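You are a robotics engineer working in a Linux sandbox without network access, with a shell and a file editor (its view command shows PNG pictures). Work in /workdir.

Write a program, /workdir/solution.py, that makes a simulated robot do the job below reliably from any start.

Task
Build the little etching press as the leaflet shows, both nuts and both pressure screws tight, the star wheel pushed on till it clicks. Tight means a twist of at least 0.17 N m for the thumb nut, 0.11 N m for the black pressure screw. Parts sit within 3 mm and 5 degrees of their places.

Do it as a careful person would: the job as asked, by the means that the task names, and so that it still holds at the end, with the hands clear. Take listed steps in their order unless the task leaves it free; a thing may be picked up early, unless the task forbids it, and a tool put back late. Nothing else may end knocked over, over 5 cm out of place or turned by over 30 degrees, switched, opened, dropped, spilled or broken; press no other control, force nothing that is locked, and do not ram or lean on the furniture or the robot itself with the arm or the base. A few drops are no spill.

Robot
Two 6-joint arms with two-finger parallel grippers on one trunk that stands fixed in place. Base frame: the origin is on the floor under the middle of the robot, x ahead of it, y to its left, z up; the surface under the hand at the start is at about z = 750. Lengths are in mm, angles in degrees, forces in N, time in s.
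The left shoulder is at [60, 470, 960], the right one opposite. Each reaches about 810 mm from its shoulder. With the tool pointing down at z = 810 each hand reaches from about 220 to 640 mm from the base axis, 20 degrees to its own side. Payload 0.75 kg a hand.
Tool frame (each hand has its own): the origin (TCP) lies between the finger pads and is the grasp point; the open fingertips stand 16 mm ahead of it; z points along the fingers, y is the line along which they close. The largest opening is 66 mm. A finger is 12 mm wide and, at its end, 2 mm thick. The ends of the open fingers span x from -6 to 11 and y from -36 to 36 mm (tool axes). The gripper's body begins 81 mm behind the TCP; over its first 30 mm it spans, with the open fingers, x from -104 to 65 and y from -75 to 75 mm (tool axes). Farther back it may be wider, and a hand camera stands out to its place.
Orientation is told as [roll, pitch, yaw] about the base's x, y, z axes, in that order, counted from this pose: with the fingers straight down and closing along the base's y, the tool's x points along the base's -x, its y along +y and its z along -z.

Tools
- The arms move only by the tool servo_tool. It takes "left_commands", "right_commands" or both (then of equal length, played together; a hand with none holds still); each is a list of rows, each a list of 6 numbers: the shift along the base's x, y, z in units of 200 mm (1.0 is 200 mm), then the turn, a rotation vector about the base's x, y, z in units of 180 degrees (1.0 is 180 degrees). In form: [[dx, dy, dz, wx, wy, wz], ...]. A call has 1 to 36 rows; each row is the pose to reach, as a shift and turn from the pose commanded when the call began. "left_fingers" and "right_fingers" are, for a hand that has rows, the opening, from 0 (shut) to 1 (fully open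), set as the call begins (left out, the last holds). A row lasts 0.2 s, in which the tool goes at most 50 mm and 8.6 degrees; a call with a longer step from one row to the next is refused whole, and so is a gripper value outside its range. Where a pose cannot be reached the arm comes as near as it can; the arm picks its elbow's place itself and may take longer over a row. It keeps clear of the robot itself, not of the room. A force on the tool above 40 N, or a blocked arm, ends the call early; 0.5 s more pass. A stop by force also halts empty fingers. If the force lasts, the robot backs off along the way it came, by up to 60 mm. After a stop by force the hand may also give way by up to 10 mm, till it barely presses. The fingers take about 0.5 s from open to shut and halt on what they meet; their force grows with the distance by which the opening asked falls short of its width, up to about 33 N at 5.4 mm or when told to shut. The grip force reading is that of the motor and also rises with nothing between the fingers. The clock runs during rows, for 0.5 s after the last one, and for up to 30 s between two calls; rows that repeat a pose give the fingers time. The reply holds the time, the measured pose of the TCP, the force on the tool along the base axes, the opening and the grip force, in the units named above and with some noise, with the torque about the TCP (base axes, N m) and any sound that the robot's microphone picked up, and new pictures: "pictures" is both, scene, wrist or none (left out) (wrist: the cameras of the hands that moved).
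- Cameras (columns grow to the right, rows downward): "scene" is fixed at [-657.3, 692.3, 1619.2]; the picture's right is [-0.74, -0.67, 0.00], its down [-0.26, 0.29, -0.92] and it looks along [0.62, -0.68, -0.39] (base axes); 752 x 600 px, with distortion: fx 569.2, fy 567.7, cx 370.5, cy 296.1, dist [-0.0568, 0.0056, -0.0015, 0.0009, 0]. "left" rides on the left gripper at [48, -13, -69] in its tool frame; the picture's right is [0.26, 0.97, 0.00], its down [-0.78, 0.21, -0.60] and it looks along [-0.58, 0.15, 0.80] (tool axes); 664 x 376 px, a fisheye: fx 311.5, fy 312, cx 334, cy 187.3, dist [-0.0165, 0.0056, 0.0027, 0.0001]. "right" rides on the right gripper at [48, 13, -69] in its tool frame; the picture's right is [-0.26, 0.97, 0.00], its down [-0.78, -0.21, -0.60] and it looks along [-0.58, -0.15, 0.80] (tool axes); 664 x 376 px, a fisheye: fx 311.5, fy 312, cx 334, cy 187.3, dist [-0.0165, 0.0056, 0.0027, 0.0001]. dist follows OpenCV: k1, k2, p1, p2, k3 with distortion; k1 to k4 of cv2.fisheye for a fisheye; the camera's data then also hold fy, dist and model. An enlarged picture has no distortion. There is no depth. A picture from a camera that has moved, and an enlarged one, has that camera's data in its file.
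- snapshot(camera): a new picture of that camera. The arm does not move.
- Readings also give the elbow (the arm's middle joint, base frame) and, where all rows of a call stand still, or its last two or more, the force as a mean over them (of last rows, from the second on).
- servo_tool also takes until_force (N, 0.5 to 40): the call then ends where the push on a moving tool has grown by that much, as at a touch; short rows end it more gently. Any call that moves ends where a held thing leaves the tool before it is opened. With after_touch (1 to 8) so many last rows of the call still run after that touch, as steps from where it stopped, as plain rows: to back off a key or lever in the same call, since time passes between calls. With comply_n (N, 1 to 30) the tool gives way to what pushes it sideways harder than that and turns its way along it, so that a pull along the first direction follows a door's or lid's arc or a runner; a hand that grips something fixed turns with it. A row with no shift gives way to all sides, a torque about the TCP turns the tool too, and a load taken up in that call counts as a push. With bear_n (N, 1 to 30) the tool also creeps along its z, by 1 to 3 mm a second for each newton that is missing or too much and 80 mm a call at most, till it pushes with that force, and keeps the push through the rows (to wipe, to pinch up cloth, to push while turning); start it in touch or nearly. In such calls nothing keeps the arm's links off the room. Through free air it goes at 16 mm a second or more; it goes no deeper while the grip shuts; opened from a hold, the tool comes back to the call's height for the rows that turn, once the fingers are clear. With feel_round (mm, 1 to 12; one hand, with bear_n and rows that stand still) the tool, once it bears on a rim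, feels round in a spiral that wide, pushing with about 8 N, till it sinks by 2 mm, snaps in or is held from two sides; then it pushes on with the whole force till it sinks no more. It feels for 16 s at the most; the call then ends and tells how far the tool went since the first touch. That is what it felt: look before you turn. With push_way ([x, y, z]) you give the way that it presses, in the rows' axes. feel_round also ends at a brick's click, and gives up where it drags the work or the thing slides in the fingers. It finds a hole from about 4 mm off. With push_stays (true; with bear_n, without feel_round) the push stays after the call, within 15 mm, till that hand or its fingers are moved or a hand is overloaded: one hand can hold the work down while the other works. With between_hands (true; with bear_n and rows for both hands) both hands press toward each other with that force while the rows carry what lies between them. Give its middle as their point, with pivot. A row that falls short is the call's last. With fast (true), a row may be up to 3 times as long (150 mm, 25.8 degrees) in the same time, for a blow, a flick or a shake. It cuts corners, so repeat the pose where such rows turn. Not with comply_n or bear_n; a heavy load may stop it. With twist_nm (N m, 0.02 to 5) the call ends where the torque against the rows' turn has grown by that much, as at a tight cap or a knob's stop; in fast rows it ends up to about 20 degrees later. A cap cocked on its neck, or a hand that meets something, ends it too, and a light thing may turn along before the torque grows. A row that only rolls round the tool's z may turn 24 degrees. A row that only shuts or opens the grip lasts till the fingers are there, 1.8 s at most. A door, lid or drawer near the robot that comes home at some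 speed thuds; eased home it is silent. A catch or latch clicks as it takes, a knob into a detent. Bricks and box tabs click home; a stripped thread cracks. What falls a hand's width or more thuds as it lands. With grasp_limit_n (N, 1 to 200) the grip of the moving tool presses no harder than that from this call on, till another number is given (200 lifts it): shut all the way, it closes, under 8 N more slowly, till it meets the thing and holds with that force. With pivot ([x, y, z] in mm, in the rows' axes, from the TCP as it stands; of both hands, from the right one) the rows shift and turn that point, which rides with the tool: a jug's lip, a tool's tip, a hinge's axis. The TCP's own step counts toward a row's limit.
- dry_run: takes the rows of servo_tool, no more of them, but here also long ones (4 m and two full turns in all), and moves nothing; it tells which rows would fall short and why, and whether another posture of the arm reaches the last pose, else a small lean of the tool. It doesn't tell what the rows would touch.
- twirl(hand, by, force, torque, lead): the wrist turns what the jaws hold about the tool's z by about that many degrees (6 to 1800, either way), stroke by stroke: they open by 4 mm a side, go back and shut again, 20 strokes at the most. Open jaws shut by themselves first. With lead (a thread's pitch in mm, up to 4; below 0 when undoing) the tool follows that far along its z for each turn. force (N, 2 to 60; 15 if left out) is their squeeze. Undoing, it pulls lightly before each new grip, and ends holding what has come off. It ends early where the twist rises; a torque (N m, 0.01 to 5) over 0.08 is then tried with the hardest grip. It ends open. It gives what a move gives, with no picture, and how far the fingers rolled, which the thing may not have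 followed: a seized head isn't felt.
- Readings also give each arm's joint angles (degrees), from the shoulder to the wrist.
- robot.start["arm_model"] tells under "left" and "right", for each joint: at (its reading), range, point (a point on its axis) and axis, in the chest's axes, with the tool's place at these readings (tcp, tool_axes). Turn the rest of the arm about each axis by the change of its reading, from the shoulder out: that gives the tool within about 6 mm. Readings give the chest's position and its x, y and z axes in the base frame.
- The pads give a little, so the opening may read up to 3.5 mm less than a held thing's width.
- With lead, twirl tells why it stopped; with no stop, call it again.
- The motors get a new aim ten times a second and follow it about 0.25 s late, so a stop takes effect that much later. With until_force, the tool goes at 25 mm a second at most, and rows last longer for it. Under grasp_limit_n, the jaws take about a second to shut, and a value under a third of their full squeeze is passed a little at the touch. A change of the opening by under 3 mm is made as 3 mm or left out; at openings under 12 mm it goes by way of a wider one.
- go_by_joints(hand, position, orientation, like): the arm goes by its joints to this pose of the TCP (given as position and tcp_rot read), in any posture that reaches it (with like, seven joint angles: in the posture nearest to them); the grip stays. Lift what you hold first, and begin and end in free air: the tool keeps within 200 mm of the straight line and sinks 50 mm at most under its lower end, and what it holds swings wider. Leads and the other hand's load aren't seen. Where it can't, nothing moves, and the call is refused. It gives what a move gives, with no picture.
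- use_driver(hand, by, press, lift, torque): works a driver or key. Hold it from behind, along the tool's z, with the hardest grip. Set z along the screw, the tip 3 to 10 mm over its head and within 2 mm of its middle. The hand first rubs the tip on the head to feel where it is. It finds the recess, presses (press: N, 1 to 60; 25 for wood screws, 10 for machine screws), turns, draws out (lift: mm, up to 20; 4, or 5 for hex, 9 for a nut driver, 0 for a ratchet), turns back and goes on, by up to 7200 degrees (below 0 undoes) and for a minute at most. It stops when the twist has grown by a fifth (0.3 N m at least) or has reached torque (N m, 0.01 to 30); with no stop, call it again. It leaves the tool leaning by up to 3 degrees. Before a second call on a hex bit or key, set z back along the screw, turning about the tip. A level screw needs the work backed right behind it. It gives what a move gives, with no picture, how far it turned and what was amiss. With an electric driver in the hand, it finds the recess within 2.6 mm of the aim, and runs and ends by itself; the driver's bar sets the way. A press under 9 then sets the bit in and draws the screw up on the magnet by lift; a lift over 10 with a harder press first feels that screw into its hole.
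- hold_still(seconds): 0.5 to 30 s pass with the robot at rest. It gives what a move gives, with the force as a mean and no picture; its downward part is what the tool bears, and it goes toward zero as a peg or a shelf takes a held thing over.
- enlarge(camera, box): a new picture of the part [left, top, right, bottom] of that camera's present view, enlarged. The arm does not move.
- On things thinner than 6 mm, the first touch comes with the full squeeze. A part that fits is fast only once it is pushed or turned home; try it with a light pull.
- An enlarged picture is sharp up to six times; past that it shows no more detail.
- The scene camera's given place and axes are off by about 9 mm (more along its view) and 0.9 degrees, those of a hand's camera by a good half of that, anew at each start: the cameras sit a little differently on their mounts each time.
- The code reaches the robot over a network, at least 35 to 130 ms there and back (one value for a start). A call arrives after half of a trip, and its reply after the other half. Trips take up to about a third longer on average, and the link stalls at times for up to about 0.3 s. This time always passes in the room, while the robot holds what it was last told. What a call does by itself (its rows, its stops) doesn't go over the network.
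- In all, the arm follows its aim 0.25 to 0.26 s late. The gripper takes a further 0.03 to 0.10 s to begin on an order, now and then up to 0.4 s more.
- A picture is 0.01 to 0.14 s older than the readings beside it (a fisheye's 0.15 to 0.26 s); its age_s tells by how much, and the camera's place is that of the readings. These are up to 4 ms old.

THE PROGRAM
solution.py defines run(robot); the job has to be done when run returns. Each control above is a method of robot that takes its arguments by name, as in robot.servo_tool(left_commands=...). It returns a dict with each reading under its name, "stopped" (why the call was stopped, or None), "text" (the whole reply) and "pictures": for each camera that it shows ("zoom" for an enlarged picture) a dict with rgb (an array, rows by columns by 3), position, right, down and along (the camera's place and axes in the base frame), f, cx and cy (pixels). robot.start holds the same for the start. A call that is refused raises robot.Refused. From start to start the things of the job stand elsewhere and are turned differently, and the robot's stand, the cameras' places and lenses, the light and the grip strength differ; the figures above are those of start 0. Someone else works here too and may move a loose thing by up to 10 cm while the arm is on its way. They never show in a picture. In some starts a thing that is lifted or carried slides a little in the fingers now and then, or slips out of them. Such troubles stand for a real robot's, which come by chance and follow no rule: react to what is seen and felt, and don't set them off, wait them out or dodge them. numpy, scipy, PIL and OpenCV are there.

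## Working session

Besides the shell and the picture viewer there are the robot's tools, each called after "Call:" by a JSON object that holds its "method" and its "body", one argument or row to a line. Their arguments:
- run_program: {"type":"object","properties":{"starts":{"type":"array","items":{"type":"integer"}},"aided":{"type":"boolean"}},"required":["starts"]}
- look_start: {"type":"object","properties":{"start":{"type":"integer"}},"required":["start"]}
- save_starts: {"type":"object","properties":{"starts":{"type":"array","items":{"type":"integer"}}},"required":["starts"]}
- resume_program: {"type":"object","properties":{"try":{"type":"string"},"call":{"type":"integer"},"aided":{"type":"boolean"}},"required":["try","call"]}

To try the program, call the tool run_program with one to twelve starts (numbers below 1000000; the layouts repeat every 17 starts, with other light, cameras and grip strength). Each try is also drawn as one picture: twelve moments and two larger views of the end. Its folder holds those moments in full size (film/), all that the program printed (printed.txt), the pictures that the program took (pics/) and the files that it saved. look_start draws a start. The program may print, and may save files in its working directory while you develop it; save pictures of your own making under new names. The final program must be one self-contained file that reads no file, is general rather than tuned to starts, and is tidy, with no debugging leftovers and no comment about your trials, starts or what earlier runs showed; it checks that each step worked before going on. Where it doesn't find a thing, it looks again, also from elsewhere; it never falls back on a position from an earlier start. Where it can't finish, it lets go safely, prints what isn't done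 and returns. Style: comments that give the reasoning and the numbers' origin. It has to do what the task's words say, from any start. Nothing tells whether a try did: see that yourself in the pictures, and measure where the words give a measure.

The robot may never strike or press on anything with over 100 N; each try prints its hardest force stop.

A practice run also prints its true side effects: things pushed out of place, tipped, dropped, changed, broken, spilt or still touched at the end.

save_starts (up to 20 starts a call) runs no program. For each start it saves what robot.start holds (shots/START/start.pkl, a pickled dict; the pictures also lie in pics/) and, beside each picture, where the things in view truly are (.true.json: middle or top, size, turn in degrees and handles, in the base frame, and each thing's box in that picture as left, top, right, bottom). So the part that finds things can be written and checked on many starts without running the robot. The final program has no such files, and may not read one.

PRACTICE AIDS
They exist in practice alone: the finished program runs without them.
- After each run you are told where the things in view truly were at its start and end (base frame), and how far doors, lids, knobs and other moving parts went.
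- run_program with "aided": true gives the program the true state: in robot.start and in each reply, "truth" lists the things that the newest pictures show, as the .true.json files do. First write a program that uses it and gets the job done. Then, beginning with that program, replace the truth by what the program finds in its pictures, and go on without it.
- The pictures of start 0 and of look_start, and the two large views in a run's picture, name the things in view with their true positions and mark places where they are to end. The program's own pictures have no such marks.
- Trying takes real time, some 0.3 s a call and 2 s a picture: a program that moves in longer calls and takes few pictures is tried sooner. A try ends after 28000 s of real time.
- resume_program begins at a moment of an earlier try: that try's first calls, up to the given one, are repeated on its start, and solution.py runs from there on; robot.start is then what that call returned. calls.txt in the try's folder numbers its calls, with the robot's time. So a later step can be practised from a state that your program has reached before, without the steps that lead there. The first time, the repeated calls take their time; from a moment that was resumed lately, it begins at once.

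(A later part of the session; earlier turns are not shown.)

```bash
cd /workdir; ls; ls dev runs; nproc; free -g
```

```text
dev
pics
runs
shots
solution.py
start0
dev:
__pycache__
core.py
dv.py
ex.py
f1.py
f2.py
g1.py
g2.py
g3.py
kin.py
kin0.py
mos.py
p1.py

runs:
002_start0
003_start0
004_start0
005_start0
006_start3
007_start3
008_start3
009_start3
010_start7
2
               total        used        free      shared  buff/cache   available
Mem:               3           0           3           0           0           3
Swap:              0           0           0
```

```bash
cd /workdir/dev; wc -l *.py; cat core.py kin.py
```

```text
  171 core.py
   39 dv.py
   47 ex.py
   28 f1.py
   12 f2.py
   17 g1.py
   52 g2.py
   24 g3.py
   19 kin.py
   21 kin0.py
   14 mos.py
   58 p1.py
  502 total
import numpy as np, cv2
from scipy.spatial import ConvexHull
from scipy.spatial.transform import Rotation
from scipy.ndimage import gaussian_filter1d
X, Y, Z = np.eye(3)

def unit(v):
    v = np.asarray(v, float)
    return v / np.maximum(np.linalg.norm(v, axis=-1, keepdims=True), 1e-12)
def turn(axis, degrees):
    return Rotation.from_rotvec(unit(axis) * degrees, degrees=True).as_matrix()
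def pose(p=(0, 0, 0), R=np.eye(3)):
    T = np.eye(4); T[:3, :3], T[:3, 3] = R, p
    return T
def inv(T):
    return pose(-T[:3, :3].T @ T[:3, 3], T[:3, :3].T)
def at(T, P):
    return np.asarray(P, float) @ T[:3, :3].T + T[:3, 3]
def step(x):
    return pose(x[:3], Rotation.from_rotvec(x[3:], degrees=True).as_matrix())
def as_step(T):
    return np.r_[T[:3, 3], Rotation.from_matrix(T[:3, :3]).as_rotvec(degrees=True)]

def prism(outline, axis, lo, hi):
    a, b = [i for i in range(3) if i != axis]
    n = len(outline)
    V = np.zeros((2 * n, 3))
    V[:, [a, b]] = np.tile(outline, (2, 1)); V[:n, axis], V[n:, axis] = lo, hi
    E = [e for i in range(n) for e in ((i, (i + 1) % n), (n + i, n + (i + 1) % n), (i, n + i))]
    return V, E
def box(x0, x1, y0, y1, z0, z1):
    return prism([(x0, y0), (x1, y0), (x1, y1), (x0, y1)], 2, z0, z1)
def lathe(profile, T=np.eye(4)):
    return [(T, *a, *b) for a, b in zip(profile, profile[1:]) if b[0] > a[0]]
def circle(centre, r, n, T=np.eye(4)):
    a = np.arange(n) * 2 * np.pi / n
    out = np.c_[np.cos(a), np.sin(a), 0 * a]
    return at(T, centre + r * out), np.cross(Z, out) @ T[:3, :3].T

class Shape:
    def __init__(self, prisms=(), cones=(), balls=(), rings=(), lines=(), mute=(), pitch=1.0, like=None):
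        self.cones, self.balls, self.pitch = list(cones), list(balls), pitch
        bodies = [V for V, _ in list(prisms) + list(mute)]
        bodies += [np.vstack([circle(z0 * Z, r0, 20, T)[0], circle(z1 * Z, r1, 20, T)[0]]) for T, z0, r0, z1, r1 in cones]
        bodies += [np.vstack([circle(c + r * np.sin(a) * Z, r * np.cos(a), 8)[0] for a in (-1.2, -.45, .45, 1.2)]) for c, r in balls]
        self.bodies = bodies
        planes = [np.unique(ConvexHull(V).equations.round(6), axis=0) for V in bodies]
        self.planes = np.vstack(planes); self.first = np.cumsum([0] + [len(p) for p in planes[:-1]])
        self.counts = []
        def count(n):
            self.counts.append(max(int(round(n)), 1) if like is None else like.counts[len(self.counts)]); return self.counts[-1]
        P, D, test = [], [], []
        for straight, (a, b) in [(True, (V[i], V[j])) for V, E in prisms for i, j in E] + [(False, np.array(l, float)) for l in lines]:
            n = count(np.linalg.norm(b - a) / pitch)
            P.append(a + np.outer((np.arange(n) + .5) / n, b - a)); D.append(np.tile(unit(b - a), (n, 1))); test += [straight] * n
        rims = []
        for T, z0, r0, z1, r1 in cones:
            for z, r in ((z0, r0), (z1, r1)):
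                if not (rims and rims[-1][0] is T and rims[-1][1:] == (z, r)): rims.append((T, z, r))
        for c, r, T in [(z * Z, r, T) for T, z, r in rims] + [(np.array(c, float), r, T) for c, r, T in rings]:
            n = count(max(2 * np.pi * r / pitch, 12)); p, d = circle(c, r, n, T)
            P.append(p); D.append(d); test += [False] * n
        P, D, test = np.vstack(P), np.vstack(D), np.array(test)
        if like is None:
            u = unit(np.cross(D, [.36, .48, .8])); v = np.cross(D, u)
            inside = sum(self.holds(P + .15 * (np.cos(a) * u + np.sin(a) * v)).astype(int) for a in np.arange(24) * np.pi / 12 + .05)
            self.keep = ~test | ((np.abs(inside - 12) > 1) & (inside < 23))
        else: self.keep = like.keep
        self.P, self.D = P[self.keep], D[self.keep]
        self.nsil = like.nsil if like else [max(int((c[3] - c[1]) / pitch), 1) for c in self.cones]
        self.corners = np.vstack(bodies)
    def holds(self, P):
        return (np.maximum.reduceat(P @ self.planes[:, :3].T + self.planes[:, 3], self.first, axis=1) < 0).any(1)
    def hides(self, P, eye, grow=-.08):
        A, b = self.planes[:, :3].astype(np.float32), self.planes[:, 3].astype(np.float32)
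        s = P.astype(np.float32) @ A.T + (b - grow); e = (A @ eye + b - grow).astype(np.float32)
        with np.errstate(divide='ignore', invalid='ignore'): t = s / (s - e)
        enter = np.maximum.reduceat(np.where(s > 0, np.where(e > 0, 2, t), 0), self.first, axis=1)
        leave = np.minimum.reduceat(np.where((s <= 0) & (e > 0), t, 1), self.first, axis=1)
        return (enter < leave).any(1)
    def edges(self, eye):
        P, D = [self.P], [self.D]
        for (T, z0, r0, z1, r1), n in zip(self.cones, self.nsil):
            e = at(inv(T), eye); c = (r0 + (r1 - r0) / (z1 - z0) * (e[2] - z0)) / max(np.hypot(e[0], e[1]), 1e-6)
            if abs(c) < .98:
                t = (np.arange(n) + .5) / n
                for a in np.arctan2(e[1], e[0]) + np.arccos(c) * np.array([1, -1]):
                    out = np.array([np.cos(a), np.sin(a), 0]); p, q = at(T, [r0 * out + z0 * Z, r1 * out + z1 * Z])
                    P.append(p + np.outer(t, q - p)); D.append(np.tile(unit(q - p), (n, 1)))
        for c, r in self.balls:
            w = unit(eye - c); u = unit(np.cross(w, [.36, .48, .8])); k = r / np.linalg.norm(eye - c)
            p, d = circle(r * k * Z, r * np.sqrt(1 - k * k), 24, pose(c, np.c_[u, np.cross(w, u), w]))
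            P.append(p); D.append(d)
        return np.vstack(P), np.vstack(D)

class Picture:
    def __init__(self, data):
        self.rgb = data['rgb']; self.h, self.w = self.rgb.shape[:2]
        self.f = np.array([data['f'], data.get('fy', data['f'])]); self.c = np.array([data['cx'], data['cy']]) - .5
        self.k = np.array(data['dist'][:4]) if data.get('model') == 'fisheye' else None
        U, _, Vt = np.linalg.svd(np.c_[data['right'], data['down'], data['along']])
        self.read = pose(data['position'], U @ Vt)
        self.levels = {}
    def level(self, s):
        if s not in self.levels: self.levels[s] = cv2.GaussianBlur(self.rgb.astype(np.float32), (0, 0), .6 * s)
        return self.levels[s]
    def project(self, P):
        P = np.asarray(P, float)
        if self.k is None: return self.c + self.f * P[..., :2] / np.maximum(P[..., 2:], 1e-3)
        r = np.maximum(np.hypot(P[..., 0], P[..., 1]), 1e-9); a = np.minimum(np.arctan2(r, P[..., 2]), 1.5)
        return self.c + self.f * P[..., :2] * (a * np.polyval(np.r_[self.k[::-1], 1], a * a) / r)[..., None]
    def rays(self, uv):
        m = (np.asarray(uv, float) - self.c) / self.f
        if self.k is None: return unit(np.concatenate([m, np.ones_like(m[..., :1])], -1))
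        d = np.maximum(np.linalg.norm(m, axis=-1, keepdims=True), 1e-9); a = d
        for _ in range(6): a = d / np.polyval(np.r_[self.k[::-1], 1], a * a)
        return np.concatenate([m / d * np.sin(a), np.cos(a)], -1)
    def shows(self, uv, margin=4):
        return (uv > margin).all(-1) & (uv[..., 0] < self.w - 1 - margin) & (uv[..., 1] < self.h - 1 - margin)
    def across(self, uv, normal, reach):
        s = max(1, int(reach / 8)); n = int(np.ceil(reach / s)) + 3
        d = np.arange(-n, n + 1) * s; along = normal[:, ::-1] * [1, -1]
        img = self.level(s); total = 0
        for t in (-3, -1.5, 0, 1.5, 3):
            m = (uv[:, None] + t * s ** .5 * along[:, None] + d[:, None] * normal[:, None]).astype(np.float32)
            total = total + cv2.remap(img, m[..., 0], m[..., 1], cv2.INTER_LINEAR, borderMode=cv2.BORDER_REPLICATE)
        g = np.linalg.norm(gaussian_filter1d(total / 5, .8, axis=1, order=1), axis=2)
        return d[2:-2], g[:, 2:-2], g[:, 2:-2] / (total[:, 2:-2].mean(2) / 5 + 25)

def seen_edges(shape, T, pic, blockers=()):
    eye = inv(T)[:3, 3]
    P, D = shape.edges(eye); Pc = at(T, P); uv = pic.project(Pc)
    idx = np.flatnonzero(pic.shows(uv) & (Pc[:, 2] > 20))
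    if len(idx): idx = idx[~shape.hides(P[idx], eye)]
    for other, To, grow in blockers:
        if len(idx): idx = idx[~other.hides(at(inv(To), Pc[idx]), inv(To)[:3, 3], grow)]
    t = pic.project(at(T, P[idx] + .2 * D[idx])) - uv[idx]
    good = np.linalg.norm(t, axis=1) > .05 * pic.f[0] / np.linalg.norm(Pc[idx], axis=1)
    idx, t = idx[good], unit(t[good])
    return idx, P[idx], uv[idx], t[:, ::-1] * [1, -1]

def peaks(d, g, contrast):
    a, b, c = g[:, :-2], g[:, 1:-1], g[:, 2:]
    top = (b > a) & (b >= c)
    where = d[1:-1] + (d[1] - d[0]) * np.where(top, .5 * (a - c) / np.minimum(a - 2 * b + c, -1e-9), 0)
    k = contrast[:, 1:-1] ** 2
    return where, np.where(top, k / (k + .03 ** 2), 0)

def fit(shape, T, pics, sigma, reaches, blockers=(), prior=None):
    prior = T if prior is None else prior
    W = np.diag(1 / np.asarray(sigma, float) ** 2) if np.ndim(sigma) == 1 else sigma
    H = W; score = 0; n = 0
    for reach in reaches:
        rows = []
        for pic in pics:
            _, P, uv, normal = seen_edges(shape, T, pic, blockers)
            if not len(P): continue
            J = np.stack([((pic.project(at(T @ step(e * .01), P)) - uv) * normal).sum(1) / .01 for e in np.eye(6)], 1)
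            rows.append((J, *peaks(*pic.across(uv, normal, reach))))
        if not rows: return T, 0, 0, W
        J, where, power = (np.concatenate(r) for r in zip(*rows))
        off = as_step(inv(prior) @ T); x = np.zeros(6); i = np.arange(len(J))
        for s in reach * np.array([.7, .6, .5, .42, .35, .3, .3]):
            miss = where - (J @ x)[:, None]
            pull = power * np.exp(-.5 * (miss / s) ** 2); best = pull.argmax(1)
            w = pull[i, best] / (s * s * 4)
            H = W + (J.T * w) @ J
            x = np.linalg.solve(H, (J.T * w) @ where[i, best] - W @ off)
        T = T @ step(x)
        score = (power * np.exp(-.5 * ((where - (J @ x)[:, None]) / 1.2) ** 2)).max(1).mean(); n = len(J)
    return T, score, n, H
from core import *
DOWN=np.diag([-1.,1,-1])
def tool(r,h): return pose(r[h+'_position'],Rotation.from_euler('xyz',r[h+'_tcp_rot'],degrees=True).as_matrix()@DOWN)
L1,L2,L3=305.94,300.,199.7
def ry(a): c,s=np.cos(np.radians(a)),np.sin(np.radians(a));return np.array([[c,0,s],[0,1,0],[-s,0,c]])
def rz(a): c,s=np.cos(np.radians(a)),np.sin(np.radians(a));return np.array([[c,-s,0],[s,c,0],[0,0,1]])
def chain(S,q):
    R0=rz(q[0]);R1=R0@ry(q[1]);E=S+R1[:,2]*L1;R2=R1@ry(q[2]);W=E+R2[:,2]*L2;R3=R2@rz(q[3]);R4=R3@ry(q[4]);R=R4@rz(q[5])
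    return pose(W+R[:,2]*L3,R),np.array([S,S,E,W,W,W]),np.array([Z,R0[:,1],R0[:,1],R2[:,2],R3[:,1],R[:,2]])
def fk(S,q): return chain(S,q)[0]
def ik(S,T):
    d=T[:3,3]-T[:3,2]*L3-S;r=np.linalg.norm(d);c=(r*r-L1*L1-L2*L2)/(2*L1*L2)
    if c>1: return None
    e=np.arccos(c);a=np.degrees(np.arctan2(d[1],d[0]));b=np.degrees(np.arccos(d[2]/r)-np.arctan2(L2*np.sin(e),L1+L2*c));e=np.degrees(e)
    M=(rz(a)@ry(b+e)).T@T[:3,:3]
    return np.r_[a,b,e,np.degrees([np.arctan2(M[1,2],M[0,2]),np.arccos(M[2,2]),np.arctan2(M[2,1],-M[2,0])])]
SH={'left':np.array([60,470,960.]),'right':np.array([60,-470,960.])}
def okq(q): return q is not None and q[1]<78 and 15<q[2]<140 and abs(q[3])<150 and 15<q[4]<120 and abs(q[5])<165
def rows_of(T0,Ts): return [list((T[:3,3]-T0[:3,3])/200)+list(Rotation.from_matrix(T[:3,:3]@T0[:3,:3].T).as_rotvec()/np.pi) for T in Ts]
```

```bash
cd /workdir/dev; cat f1.py p1.py g2.py g3.py dv.py mos.py ex.py; cat ../solution.py
```

```text
from dv import *
FP=dict(bx=55,by=95,bz=8,xi=30,xo=44,s=10,po=29,top=105,ch=2.5,floor=11,rail=32,n0=68,n1=77,nz=25,nc=2,e0=92,e1=87,lip=32,sx=37,sy=21,st=126,sr=3,sc=1,ly0=34,ly1=66,lz0=13,lz1=25)
def frame(bx,by,bz,xi,xo,s,po,top,ch,floor,rail,n0,n1,nz,nc,e0,e1,lip,sx,sy,st,sr,sc,ly0,ly1,lz0,lz1,like=None):
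    pr=[];ln=[]
    for a in(-1,1):
        x0,x1=sorted((a*xi,a*xo))
        pr.append(prism([(-s,bz),(s,bz),(s,floor),(-s,floor)],0,x0,x1))
        for b in(-1,1):
            for o in ([(s,bz),(po,bz),(po,top),(s+ch,top),(s,top-ch)],[(po,bz),(n0,bz),(n0,rail-nc),(n0-nc,rail),(po,rail)],[(n0,bz),(n1,bz),(n1,nz),(n0,nz)],[(n1,bz),(e0,bz),(e1,lip),(n1+nc,lip),(n1,lip-nc)]):
                pr.append(prism([(b*y,z) for y,z in o],0,x0,x1))
    pr.append(box(-bx,bx,-by,by,0,bz))
    c=[(-xo-.1,ly0,lz0),(-xo-.1,ly1,lz0),(-xo-.1,ly1,lz1),(-xo-.1,ly0,lz1)]
    ln=[(c[i],c[(i+1)%4]) for i in range(4)]
    cones=[c for a in(-1,1) for c in lathe([(top,sr),(st-sc,sr),(st,sr-sc)],pose((a*sx,-a*sy,0)))]
    return Shape(pr,cones,lines=ln,pitch=2,like=like)
if __name__=='__main__':
    L=load('006','008');S=frame(**FP);F=pose((455,-100,760))
    obs=[];names=['F0','F2','F3','F4','F5','F6','F7','F8','G0','G1','G2','G3']
    for n in names:
        pic=Picture(L[n+'z'][2]);T=inv(pic.read)@F
        T,sc,k,H=fit(S,T,[pic],[10,10,10,3,3,3],[24,16,12,8,6,4])
        print(n,sc,k,as_step(inv(F)@pic.read@T));obs.append([T,[pic]])
    free=[k for k in FP if k not in('by','bz')]
    par=fit_params(frame,FP,obs,free,reaches=(10,8,6,6,4,4,3,3),psig=2)
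    S=frame(**par)
    for o,n in zip(obs,names): print(n,as_step(inv(F)@o[1][0].read@o[0]))
    mosaic([draw(obs[i][1][0],[(S,obs[i][0])]) for i in(1,2,4,11)],2)
    pickle.dump((par,[o[0] for o in obs]),open('/tmp/f1.pkl','wb'))
from dv import *
AX=pose(R=turn(Y,90))
def short(fi,fh,c,cy,vy,vz,h,fo,fy,c2,like=None):
    pr=[prism([(a*x,z) for x,z in[(fi,c),(fi+c,0),(fo,0),(fo,fh-c2),(fo-c2,fh),(fi+c,fh),(fi,fh-c)]],1,-fy,fy) for a in(-1,1)]
    pr+=[prism([(b*y,z) for y,z in[(vy,0),(cy,0),(cy,h),(vy,vz)]],0,-fi,fi) for b in(-1,1)]+[box(-fi,fi,-vy,vy,0,vz)]
    return Shape(pr,pitch=.7,like=like)
def tall(fi,fh,c,cy,cx,h,z0,fo,fy,like=None):
    pr=[prism([(a*x,z) for x,z in[(fi,z0+c),(fi+c,z0),(fo,z0),(fo,fh),(fi+c,fh),(fi,fh-c)]],1,-fy,fy) for a in(-1,1)]
    pr+=[box(-cx,cx,-cy,cy,0,h)]
    return Shape(pr,pitch=.7,like=like)
def lower(r,b,c,rn,b0,b1,rb,e,re,e2=None,like=None):
    half=[(b-c,r),(b,r-c),(b,rn),(b0,rn),(b0,rb),(b1,rb),(b1,re)]
    e2=e if e2 is None else e2
    pf=[(-e2,re-.8),(-e2+.8,re)]+[(-z,q) for z,q in half[::-1]]+half+[(e-.8,re),(e,re-.8)]
    return Shape(cones=lathe(pf,AX),like=like)
def guide(r,b,c,e,re,like=None):
    half=[(b-c,r),(b,r-c),(b,re),(e-.5,re),(e,re-.5)]
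    return Shape(cones=lathe([(-z,q) for z,q in half[::-1]]+half,AX),like=like)
def screw(rt,c,c0,c1,rc,rs,h0,rh,hc,L,like=None):
    return Shape(cones=lathe([(0,rt-c),(c,rt),(c0,rt),(c0,rc),(c1,rc),(c1,rs),(h0,rs),(h0,rh-hc),(h0+hc,rh),(L-hc,rh),(L,rh-hc)]),pitch=.7,like=like)
def nut(r,z0,rb,h,ri,like=None):
    return Shape(cones=lathe([(0,rb),(z0,rb),(z0,r),(h,r)]),rings=[((0,0,h),ri,np.eye(4))],pitch=.7,like=like)
def star(r,h,c,sz,sr,bd,br,like=None):
    cones=lathe([(0,r),(h-c,r),(h,r-c)]);balls=[]
    for a in range(4):
        R=turn(Z,90*a);cones+=lathe([(r,sr),(bd-br,sr)],pose((0,0,sz),R)@AX);balls.append((R@[bd,0,sz],br))
    return Shape(cones=cones,balls=balls,like=like)
def cross(x,y,h,c,hx,hy,r1,r2,sx,like=None):
    pr=[prism([(-x,0),(x,0),(x,h-c),(x-c,h),(-x+c,h),(-x,h-c)],1,-y,y)]
    return Shape(pr,rings=[((a*hx,-a*hy,h),r1,np.eye(4)) for a in(-1,1)]+[((a*sx,0,h),r2,np.eye(4)) for a in(-1,1)],like=like)
def lying(c,yaw,back):
    R=turn(Z,yaw)@turn(Y,90);return pose(np.array(c)-R@[0,0,back],R)
JOBS=dict(
 short=(short,dict(fi=6.4,fh=10,c=1.,cy=10,vy=4.2,vz=6,h=11.8,fo=9.4,fy=14,c2=.9),['fy'],[pose((303,241,760),turn(Z,135-90))]),
 tall=(tall,dict(fi=6.4,fh=26,c=1.2,cy=10,cx=6.3,h=26,z0=3,fo=9.4,fy=14),['fy'],[pose((262,-461,760),turn(Z,-70-90))]),
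 lower=(lower,dict(r=15,b=29,c=1,rn=5,b0=35,b1=43,rb=10,e=46,re=5),['e'],[pose((385,100,782))]),
 long=(lower,dict(r=15,b=29,c=1,rn=5,b0=35,b1=43,rb=10,e=46,re=5,e2=67),['e','e2'],[pose((395,-300,782))]),
 guide=(guide,dict(r=8,b=32,c=1,e=45,re=4),['e'],[pose((380,255,775))]),
 screw=(screw,dict(rt=4,c=1,c0=11.5,c1=14.5,rc=6,rs=4,h0=36,rh=13.7,hc=1.2,L=49),['L'],[lying((414,-487,774),a,24.5) for a in range(0,360,10)]),
 nut=(nut,dict(r=12.2,z0=4,rb=7,h=14,ri=3.4),['r','h','rb'],[pose((242,-226,760))]),
 star=(star,dict(r=10,h=36,c=1.5,sz=8,sr=2.5,bd=44,br=5.5),['bd'],[pose((583,-411,771),turn(Z,7)@turn([np.cos(a),np.sin(a),0],10))@pose((0,0,-18)) for a in np.arange(8)*np.pi/4]),
 cross=(cross,dict(x=48,y=29,h=8,c=1,hx=39,hy=21,r1=3.5,r2=4.2,sx=39),['hx'],[pose((400,-395,769))]))
if __name__=='__main__':
    L=load('008');out=[];res={}
    for name in sys.argv[1:]:
        make,par,fixed,T0s=JOBS[name];S=make(**par);obs=[]
        for i in range(4):
            if name+'%dz'%i not in L: continue
            pic=Picture(L[name+'%dz'%i][2]);k=pic.f[0]/1000
            r=[fit(S,inv(pic.read)@T0@pose(o),[pic],[5,5,5,2,2,3],[40*k,28*k,20*k,14*k,10,6,4]) for T0 in T0s for o in([(0,0,0)] if len(T0s)>1 else[(0,0,0),(3,0,0),(-3,0,0),(0,3,0),(0,-3,0)])]
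            T,sc,n,H=max(r,key=lambda x:x[1]);obs.append([T,[pic]])
        print(name,end=' ')
        par=fit_params(make,par,obs,[k for k in par if k not in fixed],reaches=(16,12,10,8,6,4,3,3),psig=.7,sig=[3,3,3,1,1,1])
        S=make(**par);res[name]=(par,[o[0] for o in obs])
        for T,(pic,) in obs[:3]:
            im=draw(pic,[(S,T)]);uv=663-pic.project(at(T,S.corners));c=(uv.min(0)+uv.max(0))/2;hh=(uv.max(0)-uv.min(0)).max()/2+15
            out.append(cv2.getRectSubPix(im,(int(2*hh),int(2*hh)),tuple(c)))
    mosaic([cv2.resize(o,(420,420)) for o in out],3 if len(out)<10 else 4)
from dv import *
from kin0 import rot
L=load('009')
def tool(r,h): return pose(r[h+'_position'],rot(r[h+'_tcp_rot']))
GP=dict(xa=-2,xb=7,yi=0,yo=2,xa1=-16,xb1=19,yi1=1,yo1=15,xa2=-16,xb2=19,hx=2,hz=-2,ha=-7,hb=10)
def fingers(w,xa,xb,yi,yo,xa1,xb1,yi1,yo1,xa2,xb2,hx,hz,ha,hb,like=None):
    pr=[];ln=[];z1=-20
    for s in(-1,1):
        V=np.array([(xa,yi,16),(xb,yi,16),(xb,yo,16),(xa,yo,16),(xa1,yi1,z1),(xb1,yi1,z1),(xb2,yo1,z1),(xa2,yo1,z1)],float)
        V[:,1]=s*(V[:,1]+w/2)
        pr.append((V,[(0,1),(1,2),(2,3),(3,0),(0,4),(1,5),(2,6),(3,7)]))
        yh=yi+(yi1-yi)*(16-hz)/36
        for x in(ha,hb): ln.append(((hx,s*(w/2+yh-.05),hz),(x,s*(w/2+yi1-.05),z1)))
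    return Shape(pr,lines=ln,pitch=.7,like=like)
def fit_multi(par,Ts,obs,free,reaches,psig,sig):
    par=dict(par);T0=list(Ts)
    for reach in reaches:
        nf=len(free);rows=[]
        for o,pic,w in obs:
            S=fingers(w,**par);T=Ts[o];eye=inv(T)[:3,3]
            idx,P,uv,nr=seen_edges(S,T,pic)
            J=np.zeros((len(P),nf+6*len(Ts)))
            for k,n in enumerate(free): J[:,k]=((pic.project(at(T,fingers(w,**{**par,n:par[n]+.02},like=S).edges(eye)[0][idx]))-uv)*nr).sum(1)/.02
            for k,e in enumerate(np.eye(6)): J[:,nf+6*o+k]=((pic.project(at(T@step(e*.01),P))-uv)*nr).sum(1)/.01
            rows.append((J,*peaks(*pic.across(uv,nr,reach))))
        J,where,power=(np.concatenate(r) for r in zip(*rows));i=np.arange(len(J))
        W=np.diag(np.r_[np.ones(nf)/psig**2,1/np.ravel(sig)**2.]);x=np.zeros(len(W));off=np.r_[np.zeros(nf),np.ravel([as_step(inv(a)@b) for a,b in zip(T0,Ts)])]
        for s in reach*np.array([.7,.6,.5,.42,.35,.3,.3]):
            pull=power*np.exp(-.5*((where-(J@x)[:,None])/s)**2);b=pull.argmax(1);w=pull[i,b]/(4*s*s)
            H=W+(J.T*w)@J;x=np.linalg.solve(H,(J.T*w)@where[i,b]-W@off)
        for k,n in enumerate(free): par[n]+=x[k]
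        for o in range(len(Ts)): Ts[o]=Ts[o]@step(x[nf+6*o:nf+6*o+6])
        sc=(power*np.exp(-.5*((where-(J@x)[:,None])/1.2)**2)).max(1).mean()
    print('score %.3f'%sc,{k:round(float(v),2) for k,v in par.items()})
    for a,b in zip(T0,Ts): print(as_step(inv(a)@b))
    return par
if __name__=='__main__':
  Ts=[];obs=[];sig=[]
  for h in('left','right'):
    for f in(10,6,3):
        l=L['%s%dz'%(h,f)];pic=Picture(l[2]);obs.append((len(Ts),pic,l[3][h+'_grip_width']))
    Ts.append(inv(pic.read)@tool(l[3],h));sig.append([4,4,4,.1,.1,.1]);print(inv(Ts[-1]).round(3))
  for k in(0,1,2,5,6,9,10):
    l=L['H%dz'%k];pic=Picture(l[2]);T=inv(pic.read)@tool(l[3],'right');w=l[3]['right_grip_width'];S=fingers(w,**GP)
    T=max([fit(S,T@pose(o),[pic],[6,6,6,2,2,2],[16,12,8,6,4]) for o in[(0,0,8),(5,0,8),(-5,0,8),(0,5,8),(0,-5,8)]],key=lambda r:r[1])[0]
    obs.append((len(Ts),pic,w));Ts.append(T);sig.append([8,8,8,3,3,3])
  par=fit_multi(GP,Ts,obs,[k for k in GP if k not in('xa',)],(32,24,20,16,12,10,8,6,4,3,3,2),1,sig)
  out=[]
  for k in(0,2,3,5,6,8):
    o,pic,w=obs[k];pic.rgb=(255*(pic.rgb/255.)**.6).astype(np.uint8);im=draw(pic,[(fingers(w,**par),Ts[o])])
    out.append(im[30:530,50:550] if k<6 else cv2.resize(im[414:664,170:420],(500,500)))
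  mosaic(out,3)
import g2
from g2 import *
f0=g2.fingers
def fingers(w,xa,xb,yi,yo,xa1,xb1,yi1,yo1,hx,hz,ha,hb,like=None): return f0(w,xa,xb,yi,yo,xa1,xb1,yi1,yo1,xa1,xb1,hx,hz,ha,hb,like)
g2.fingers=fingers
GP={'xa': -2.0, 'xb': 8.0, 'yi': -0.14, 'yo': 1.29, 'xa1': -15.35, 'xb1': 16, 'yi1': 3.57, 'yo1': 17.26, 'hx': 1.63, 'hz': -1.55, 'ha': -5.17, 'hb': 5.5}
Ts=[];obs=[];sig=[]
for h,o in(('left',(-5.25,2.49,6.05)),('right',(0,0,2.36))):
    for f in(10,6,3):
        l=L['%s%dz'%(h,f)];pic=Picture(l[2]);obs.append((len(Ts),pic,l[3][h+'_grip_width']))
    Ts.append(inv(pic.read)@tool(l[3],h)@pose(o));sig.append([4,4,4,.3,.3,.3])
for k in(0,1,2,5,6,9,10):
    l=L['H%dz'%k];pic=Picture(l[2]);T=inv(pic.read)@tool(l[3],'right');w=l[3]['right_grip_width'];S=fingers(w,**GP)
    r=max([fit(S,T@pose((a,b,5)),[pic],[6,6,6,1,1,1],[12,8,6,4,3]) for a in(-8,-4,0,4,8) for b in(-8,-4,0,4,8)],key=lambda r:r[1])
    obs.append((len(Ts),pic,w));Ts.append(r[0]);sig.append([8,8,8,1,1,1]);print(k,r[1],as_step(inv(T)@r[0]))
par=fit_multi(GP,Ts,obs,[k for k in GP if k not in('xa',)],(8,8,6,6,4,4,3,3,2),1,sig)
S=fingers(65.9,**par);R=[]
for s in range(17):
    st=pickle.load(open(f'../shots/{s}/start.pkl','rb'))
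    for h in('left','right'):
        pic=Picture(st['pictures'][h]);T=inv(pic.read)@tool(st,h)
        r=max([fit(S,T@pose((a,b,c)),[pic],[6,6,6,.3,.3,.3],[12,8,6,4,3,2],prior=T) for a in(-4,4) for b in(-4,4) for c in(-2,6)],key=lambda r:r[1])
        R.append(np.r_[r[1],as_step(inv(T)@r[0])[:3],inv(T)[:3,3]])
R=np.array(R);print(R[:8]);print(R[0::2].mean(0),R[0::2].std(0));print(R[1::2].mean(0),R[1::2].std(0))
import sys,pickle;sys.path.insert(0,'/workdir/dev')
from core import *
from mos import mosaic
np.set_printoptions(precision=2,suppress=True,linewidth=200)
def load(*runs):
    import glob
    return {l[0]:l for r in runs for l in pickle.load(open(glob.glob(f'/workdir/runs/{r}_*')[0]+'/log.pkl','rb'))[1]}
def draw(pic,items,scale=1,blockers=(),flip=True):
    im=cv2.resize(pic.rgb,None,fx=scale,fy=scale,interpolation=cv2.INTER_CUBIC)
    for k,(shape,T) in enumerate(items):
        _,P,uv,n=seen_edges(shape,T,pic,blockers)
        for p in (uv+.5)*scale-.5: cv2.circle(im,tuple((p*16).round().astype(int)),14,[(255,0,255),(0,255,255),(255,255,0),(0,255,0)][k%4],-1,cv2.LINE_AA,4)
    return np.ascontiguousarray(im[::-1,::-1]) if flip else im
def fit_params(make,par,obs,free,reaches=(4,3,3,2,2),psig=1.0,sig=None,verbose=True):
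    """obs: list of [T,[pics]] ; par dict; joint fit of poses and shape parameters"""
    par=dict(par);p0=dict(par)
    for reach in reaches:
        S=make(**par);Sp=[make(**{**par,k:par[k]+.02},like=S) for k in free];nf=len(free)
        rows=[]
        for o,(T,pics) in enumerate(obs):
            eye=inv(T)[:3,3];Pp=[s.edges(eye)[0] for s in Sp]
            for pic in pics:
                idx,P,uv,nr=seen_edges(S,T,pic)
                if not len(P):continue
                J=np.zeros((len(P),nf+6*len(obs)))
                for k in range(nf): J[:,k]=((pic.project(at(T,Pp[k][idx]))-uv)*nr).sum(1)/.02
                for k,e in enumerate(np.eye(6)): J[:,nf+6*o+k]=((pic.project(at(T@step(e*.01),P))-uv)*nr).sum(1)/.01
                rows.append((J,*peaks(*pic.across(uv,nr,reach))))
        J,where,power=(np.concatenate(r) for r in zip(*rows));i=np.arange(len(J))
        W=np.diag(np.r_[np.ones(nf)/psig**2,np.tile(1/np.array(sig if sig is not None else [5]*6)**2.,len(obs))]);x=np.zeros(len(W))
        for s in reach*np.array([.7,.6,.5,.42,.35,.3,.3]):
            pull=power*np.exp(-.5*((where-(J@x)[:,None])/s)**2);b=pull.argmax(1);w=pull[i,b]/(4*s*s)
            H=W+(J.T*w)@J;x=np.linalg.solve(H,(J.T*w)@where[i,b])
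        for k,n in enumerate(free): par[n]+=x[k]
        for o in range(len(obs)): obs[o][0]=obs[o][0]@step(x[nf+6*o:nf+6*o+6])
        sc=(power*np.exp(-.5*((where-(J@x)[:,None])/1.2)**2)).max(1).mean()
    sd=np.sqrt(np.diag(np.linalg.inv(H)))
    if verbose: print('score %.3f'%sc,', '.join('%s=%.2f'%(n,par[n])+('(?%.1f)'%sd[k] if sd[k]>.15 else '') for k,n in enumerate(free)))
    return par
import sys,pickle,cv2,numpy as np,re
def mosaic(I,cols,size=None,out='/tmp/a.png',labels=None):
    if size: I=[cv2.resize(i,(size,int(size*i.shape[0]/i.shape[1])),interpolation=cv2.INTER_AREA) for i in I]
    H=max(i.shape[0] for i in I);W=max(i.shape[1] for i in I)
    M=np.zeros((H*((len(I)+cols-1)//cols),W*cols,3),np.uint8)
    for k,i in enumerate(I):
        y,x=k//cols*H,k%cols*W
        M[y:y+i.shape[0],x:x+i.shape[1]]=i
        if labels: cv2.putText(M,labels[k],(x+4,y+16),0,0.55,(255,255,0),2)
    cv2.imwrite(out,M[:,:,::-1])
if __name__=='__main__':
    L=pickle.load(open(sys.argv[1]+'/log.pkl','rb'))[1]
    S=[l for l in L if re.fullmatch(sys.argv[2],l[0])]
    mosaic([l[2]['rgb'][::-1,::-1] for l in S],int(sys.argv[3]),int(sys.argv[4]),labels=[l[0] for l in S])
import numpy as np, cv2, pickle, os, time
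from scipy.spatial.transform import Rotation as Ro
R0=np.diag([-1.,1,-1])
def rot(rpy): return Ro.from_euler('xyz',rpy,degrees=True).as_matrix()@R0
def fishproj(c,P):
    P=np.atleast_2d(P)-c['position'];x,y,z=P@c['right'],P@c['down'],P@c['along']
    r=np.hypot(x,y);th=np.arctan2(r,z);k=c['dist']
    td=th*(1+k[0]*th**2+k[1]*th**4+k[2]*th**6+k[3]*th**8)
    return np.c_[c['cx']+c['f']*td*x/r,c['cy']+c['fy']*td*y/r]
class Ex:
    def __init__(s,robot):
        s.robot=robot;s.r=robot.start;s.log=[]
        s.cmd={h:(np.array(s.r[h+'_position']),rot(s.r[h+'_tcp_rot'])) for h in('left','right')}
        s.cam={}
    def go(s,h,p,rpy=None,hold=1,step=30,**k):
        p0,Ra=s.cmd[h]
        R=Ra if rpy is None else (rot(rpy) if np.size(rpy)==3 else rpy)
        d=np.array(p)-p0; w=Ro.from_matrix(R@Ra.T).as_rotvec(degrees=True)
        n=int(max(np.linalg.norm(d)/step,np.linalg.norm(w)/7.5))+1
        rows=[list(d*i/n/200)+list(w*i/n/180) for i in range(1,n+1)]
        rows+=[rows[-1]]*hold
        t=s.robot.dry_run(**{h+'_commands':rows})['text']
        if 'every row' not in t: print('SKIP',p,rpy,t); return None
        s.r=s.robot.servo_tool(**{h+'_commands':rows},**k)
        if s.r['stopped']: print('STOP',s.r['stopped'])
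        s.cmd[h]=(np.array(p,float),R)
        return s.r
    def look(s,h,P,dist,rpy,up=8,**k):
        R=rot(rpy);sg=1 if h=='right' else -1
        c=np.array([48,13*sg,-69.]);al=np.array([-.58,-.15*sg,.8]);dn=np.array([-.78,-.21*sg,-.6])
        ray=al*np.cos(np.radians(up))-dn*np.sin(np.radians(up))
        p=np.array(P)-R@(c+ray*dist)

        return s.go(h,p,rpy,**k)
    def snap(s,h,name):
        c=s.robot.snapshot(camera=h)['pictures'][h];s.cam[h]=c
        s.log.append((name,h,c,{k:v for k,v in s.r.items() if k not in('pictures','text')}))
        return c
    def zoom(s,h,name,box):
        c=s.robot.enlarge(camera=h,box=[int(b) for b in box])['pictures']['zoom']
        s.log.append((name,h,c,{k:v for k,v in s.r.items() if k not in('pictures','text')}))
        return c
    def zoomat(s,h,name,P,half):
        c=s.cam[h];u,v=fishproj(c,P)[0];half=min(half,187)
        u=np.clip(u,half,664-half);v=np.clip(v,half,376-half)
        return s.zoom(h,name,[u-half,v-half,u+half,v+half])
    def save(s): pickle.dump((s.robot.start['arm_model'],s.log),open('log.pkl','wb'))
import sys,pickle;sys.path.insert(0,'/workdir/dev')
from kin import *
from ex import fishproj
def run(robot):
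    rng=np.random.default_rng(1);LOG=[];J=[];st={'r':robot.start}
    q={h:ik(SH[h],tool(robot.start,h)) for h in SH};print(q)
    slim=lambda r:{k:v for k,v in r.items() if k not in('pictures','text')}
    def path(h,q1):
        n=1
        while True:
            t=np.linspace(0,1,n+1);t=t*t*(3-2*t) if n>2 else t
            Ts=[fk(SH[h],q[h]+(q1-q[h])*s) for s in t]
            d=np.array([as_step(inv(a)@b) for a,b in zip(Ts,Ts[1:])])
            if np.linalg.norm(d[:,:3],axis=1).max()<45 and np.linalg.norm(d[:,3:],axis=1).max()<8.3: return Ts
            n+=1
    def go(h,q1,hold=1,check=True,**k):
        Ts=path(h,q1)
        if len(Ts)>34: return False
        rows=rows_of(Ts[0],Ts[1:]+[Ts[-1]]*hold)
        if check:
            if min(T[2,3] for T in Ts)<925: return False
            t=robot.dry_run(**{h+'_commands':rows})['text']
            if 'every row' not in t: print(t[:150]);return False
        st['r']=robot.servo_tool(**{h+'_commands':rows},**k);q[h]=q1.copy()
        if st['r']['stopped']: print(st['r']['stopped'])
        return True
    F=np.array([455,0,815.])
    for h,sg in(('left',1),('right',-1)): go(h,ik(SH[h],pose((330,sg*420,1020),DOWN)))
    for h,sg in(('left',1),('right',-1)):
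        n=0
        while n<32:
            far=n%4==3
            p=np.array([rng.uniform(230,560),sg*rng.uniform(150,520),rng.uniform(930,980)]) if far else np.array([rng.uniform(330,540),sg*rng.uniform(-60,160),rng.uniform(935,1000)])
            a=rng.uniform(0,2*np.pi);R=turn([np.cos(a),np.sin(a),0],rng.uniform(0,55))@rz(rng.uniform(-180,180))@DOWN
            T=pose(p,R);q1=ik(SH[h],T)
            if not okq(q1): continue
            c=at(T,[48,-13*sg,-69]);d=R.T@unit(F-c)
            if d@[-.58,.15*sg,.8]<.88 or d@[-.78,.21*sg,-.6]>.08 or at(T,[-104,0,-81])[2]<915 or c[2]<940 or at(T,[0,75,-68])[2]<915 or at(T,[0,-75,-68])[2]<915 or at(T,[-104,0,-100])[0]>620: continue
            q0=q[h].copy()
            if not go(h,q1): continue
            n+=1
            C=tool(st['r'],h)@inv(tool(robot.start,h))@Picture(robot.start['pictures'][h]).read
            u,v=Picture(robot.start['pictures'][h]).project(at(inv(C),F));half=min(187,311*115/np.linalg.norm(F-c)+10);u=np.clip(u,half,664-half);v=np.clip(v,half,376-half)
            z=robot.enlarge(camera=h,box=[u-half,v-half,u+half,v+half])['pictures']['zoom']
            LOG.append(('%s%d'%(h,n),h,z,{**slim(st['r']),'cmd':q1,'from':q0}))
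        if h=='right':
            q1=ik(SH[h],pose((430,-60,950),turn(X,20)@DOWN));go(h,ik(SH[h],pose((400,-100,980),DOWN)));go(h,q1);print(q1)
            for j,d in((0,.07),(1,.1),(2,.12),(4,.15)):
                for k in [10]+list(range(11,19))+[12]+list(range(11,-3,-1))+[0]:
                    q2=q1.copy();q2[j]+=d*k;go(h,q2,hold=0,check=False);J.append((j,q2,slim(st['r'])))
        go(h,ik(SH[h],pose((330,sg*420,1020),DOWN)))
    pickle.dump((J,LOG),open('log.pkl','wb'))
```

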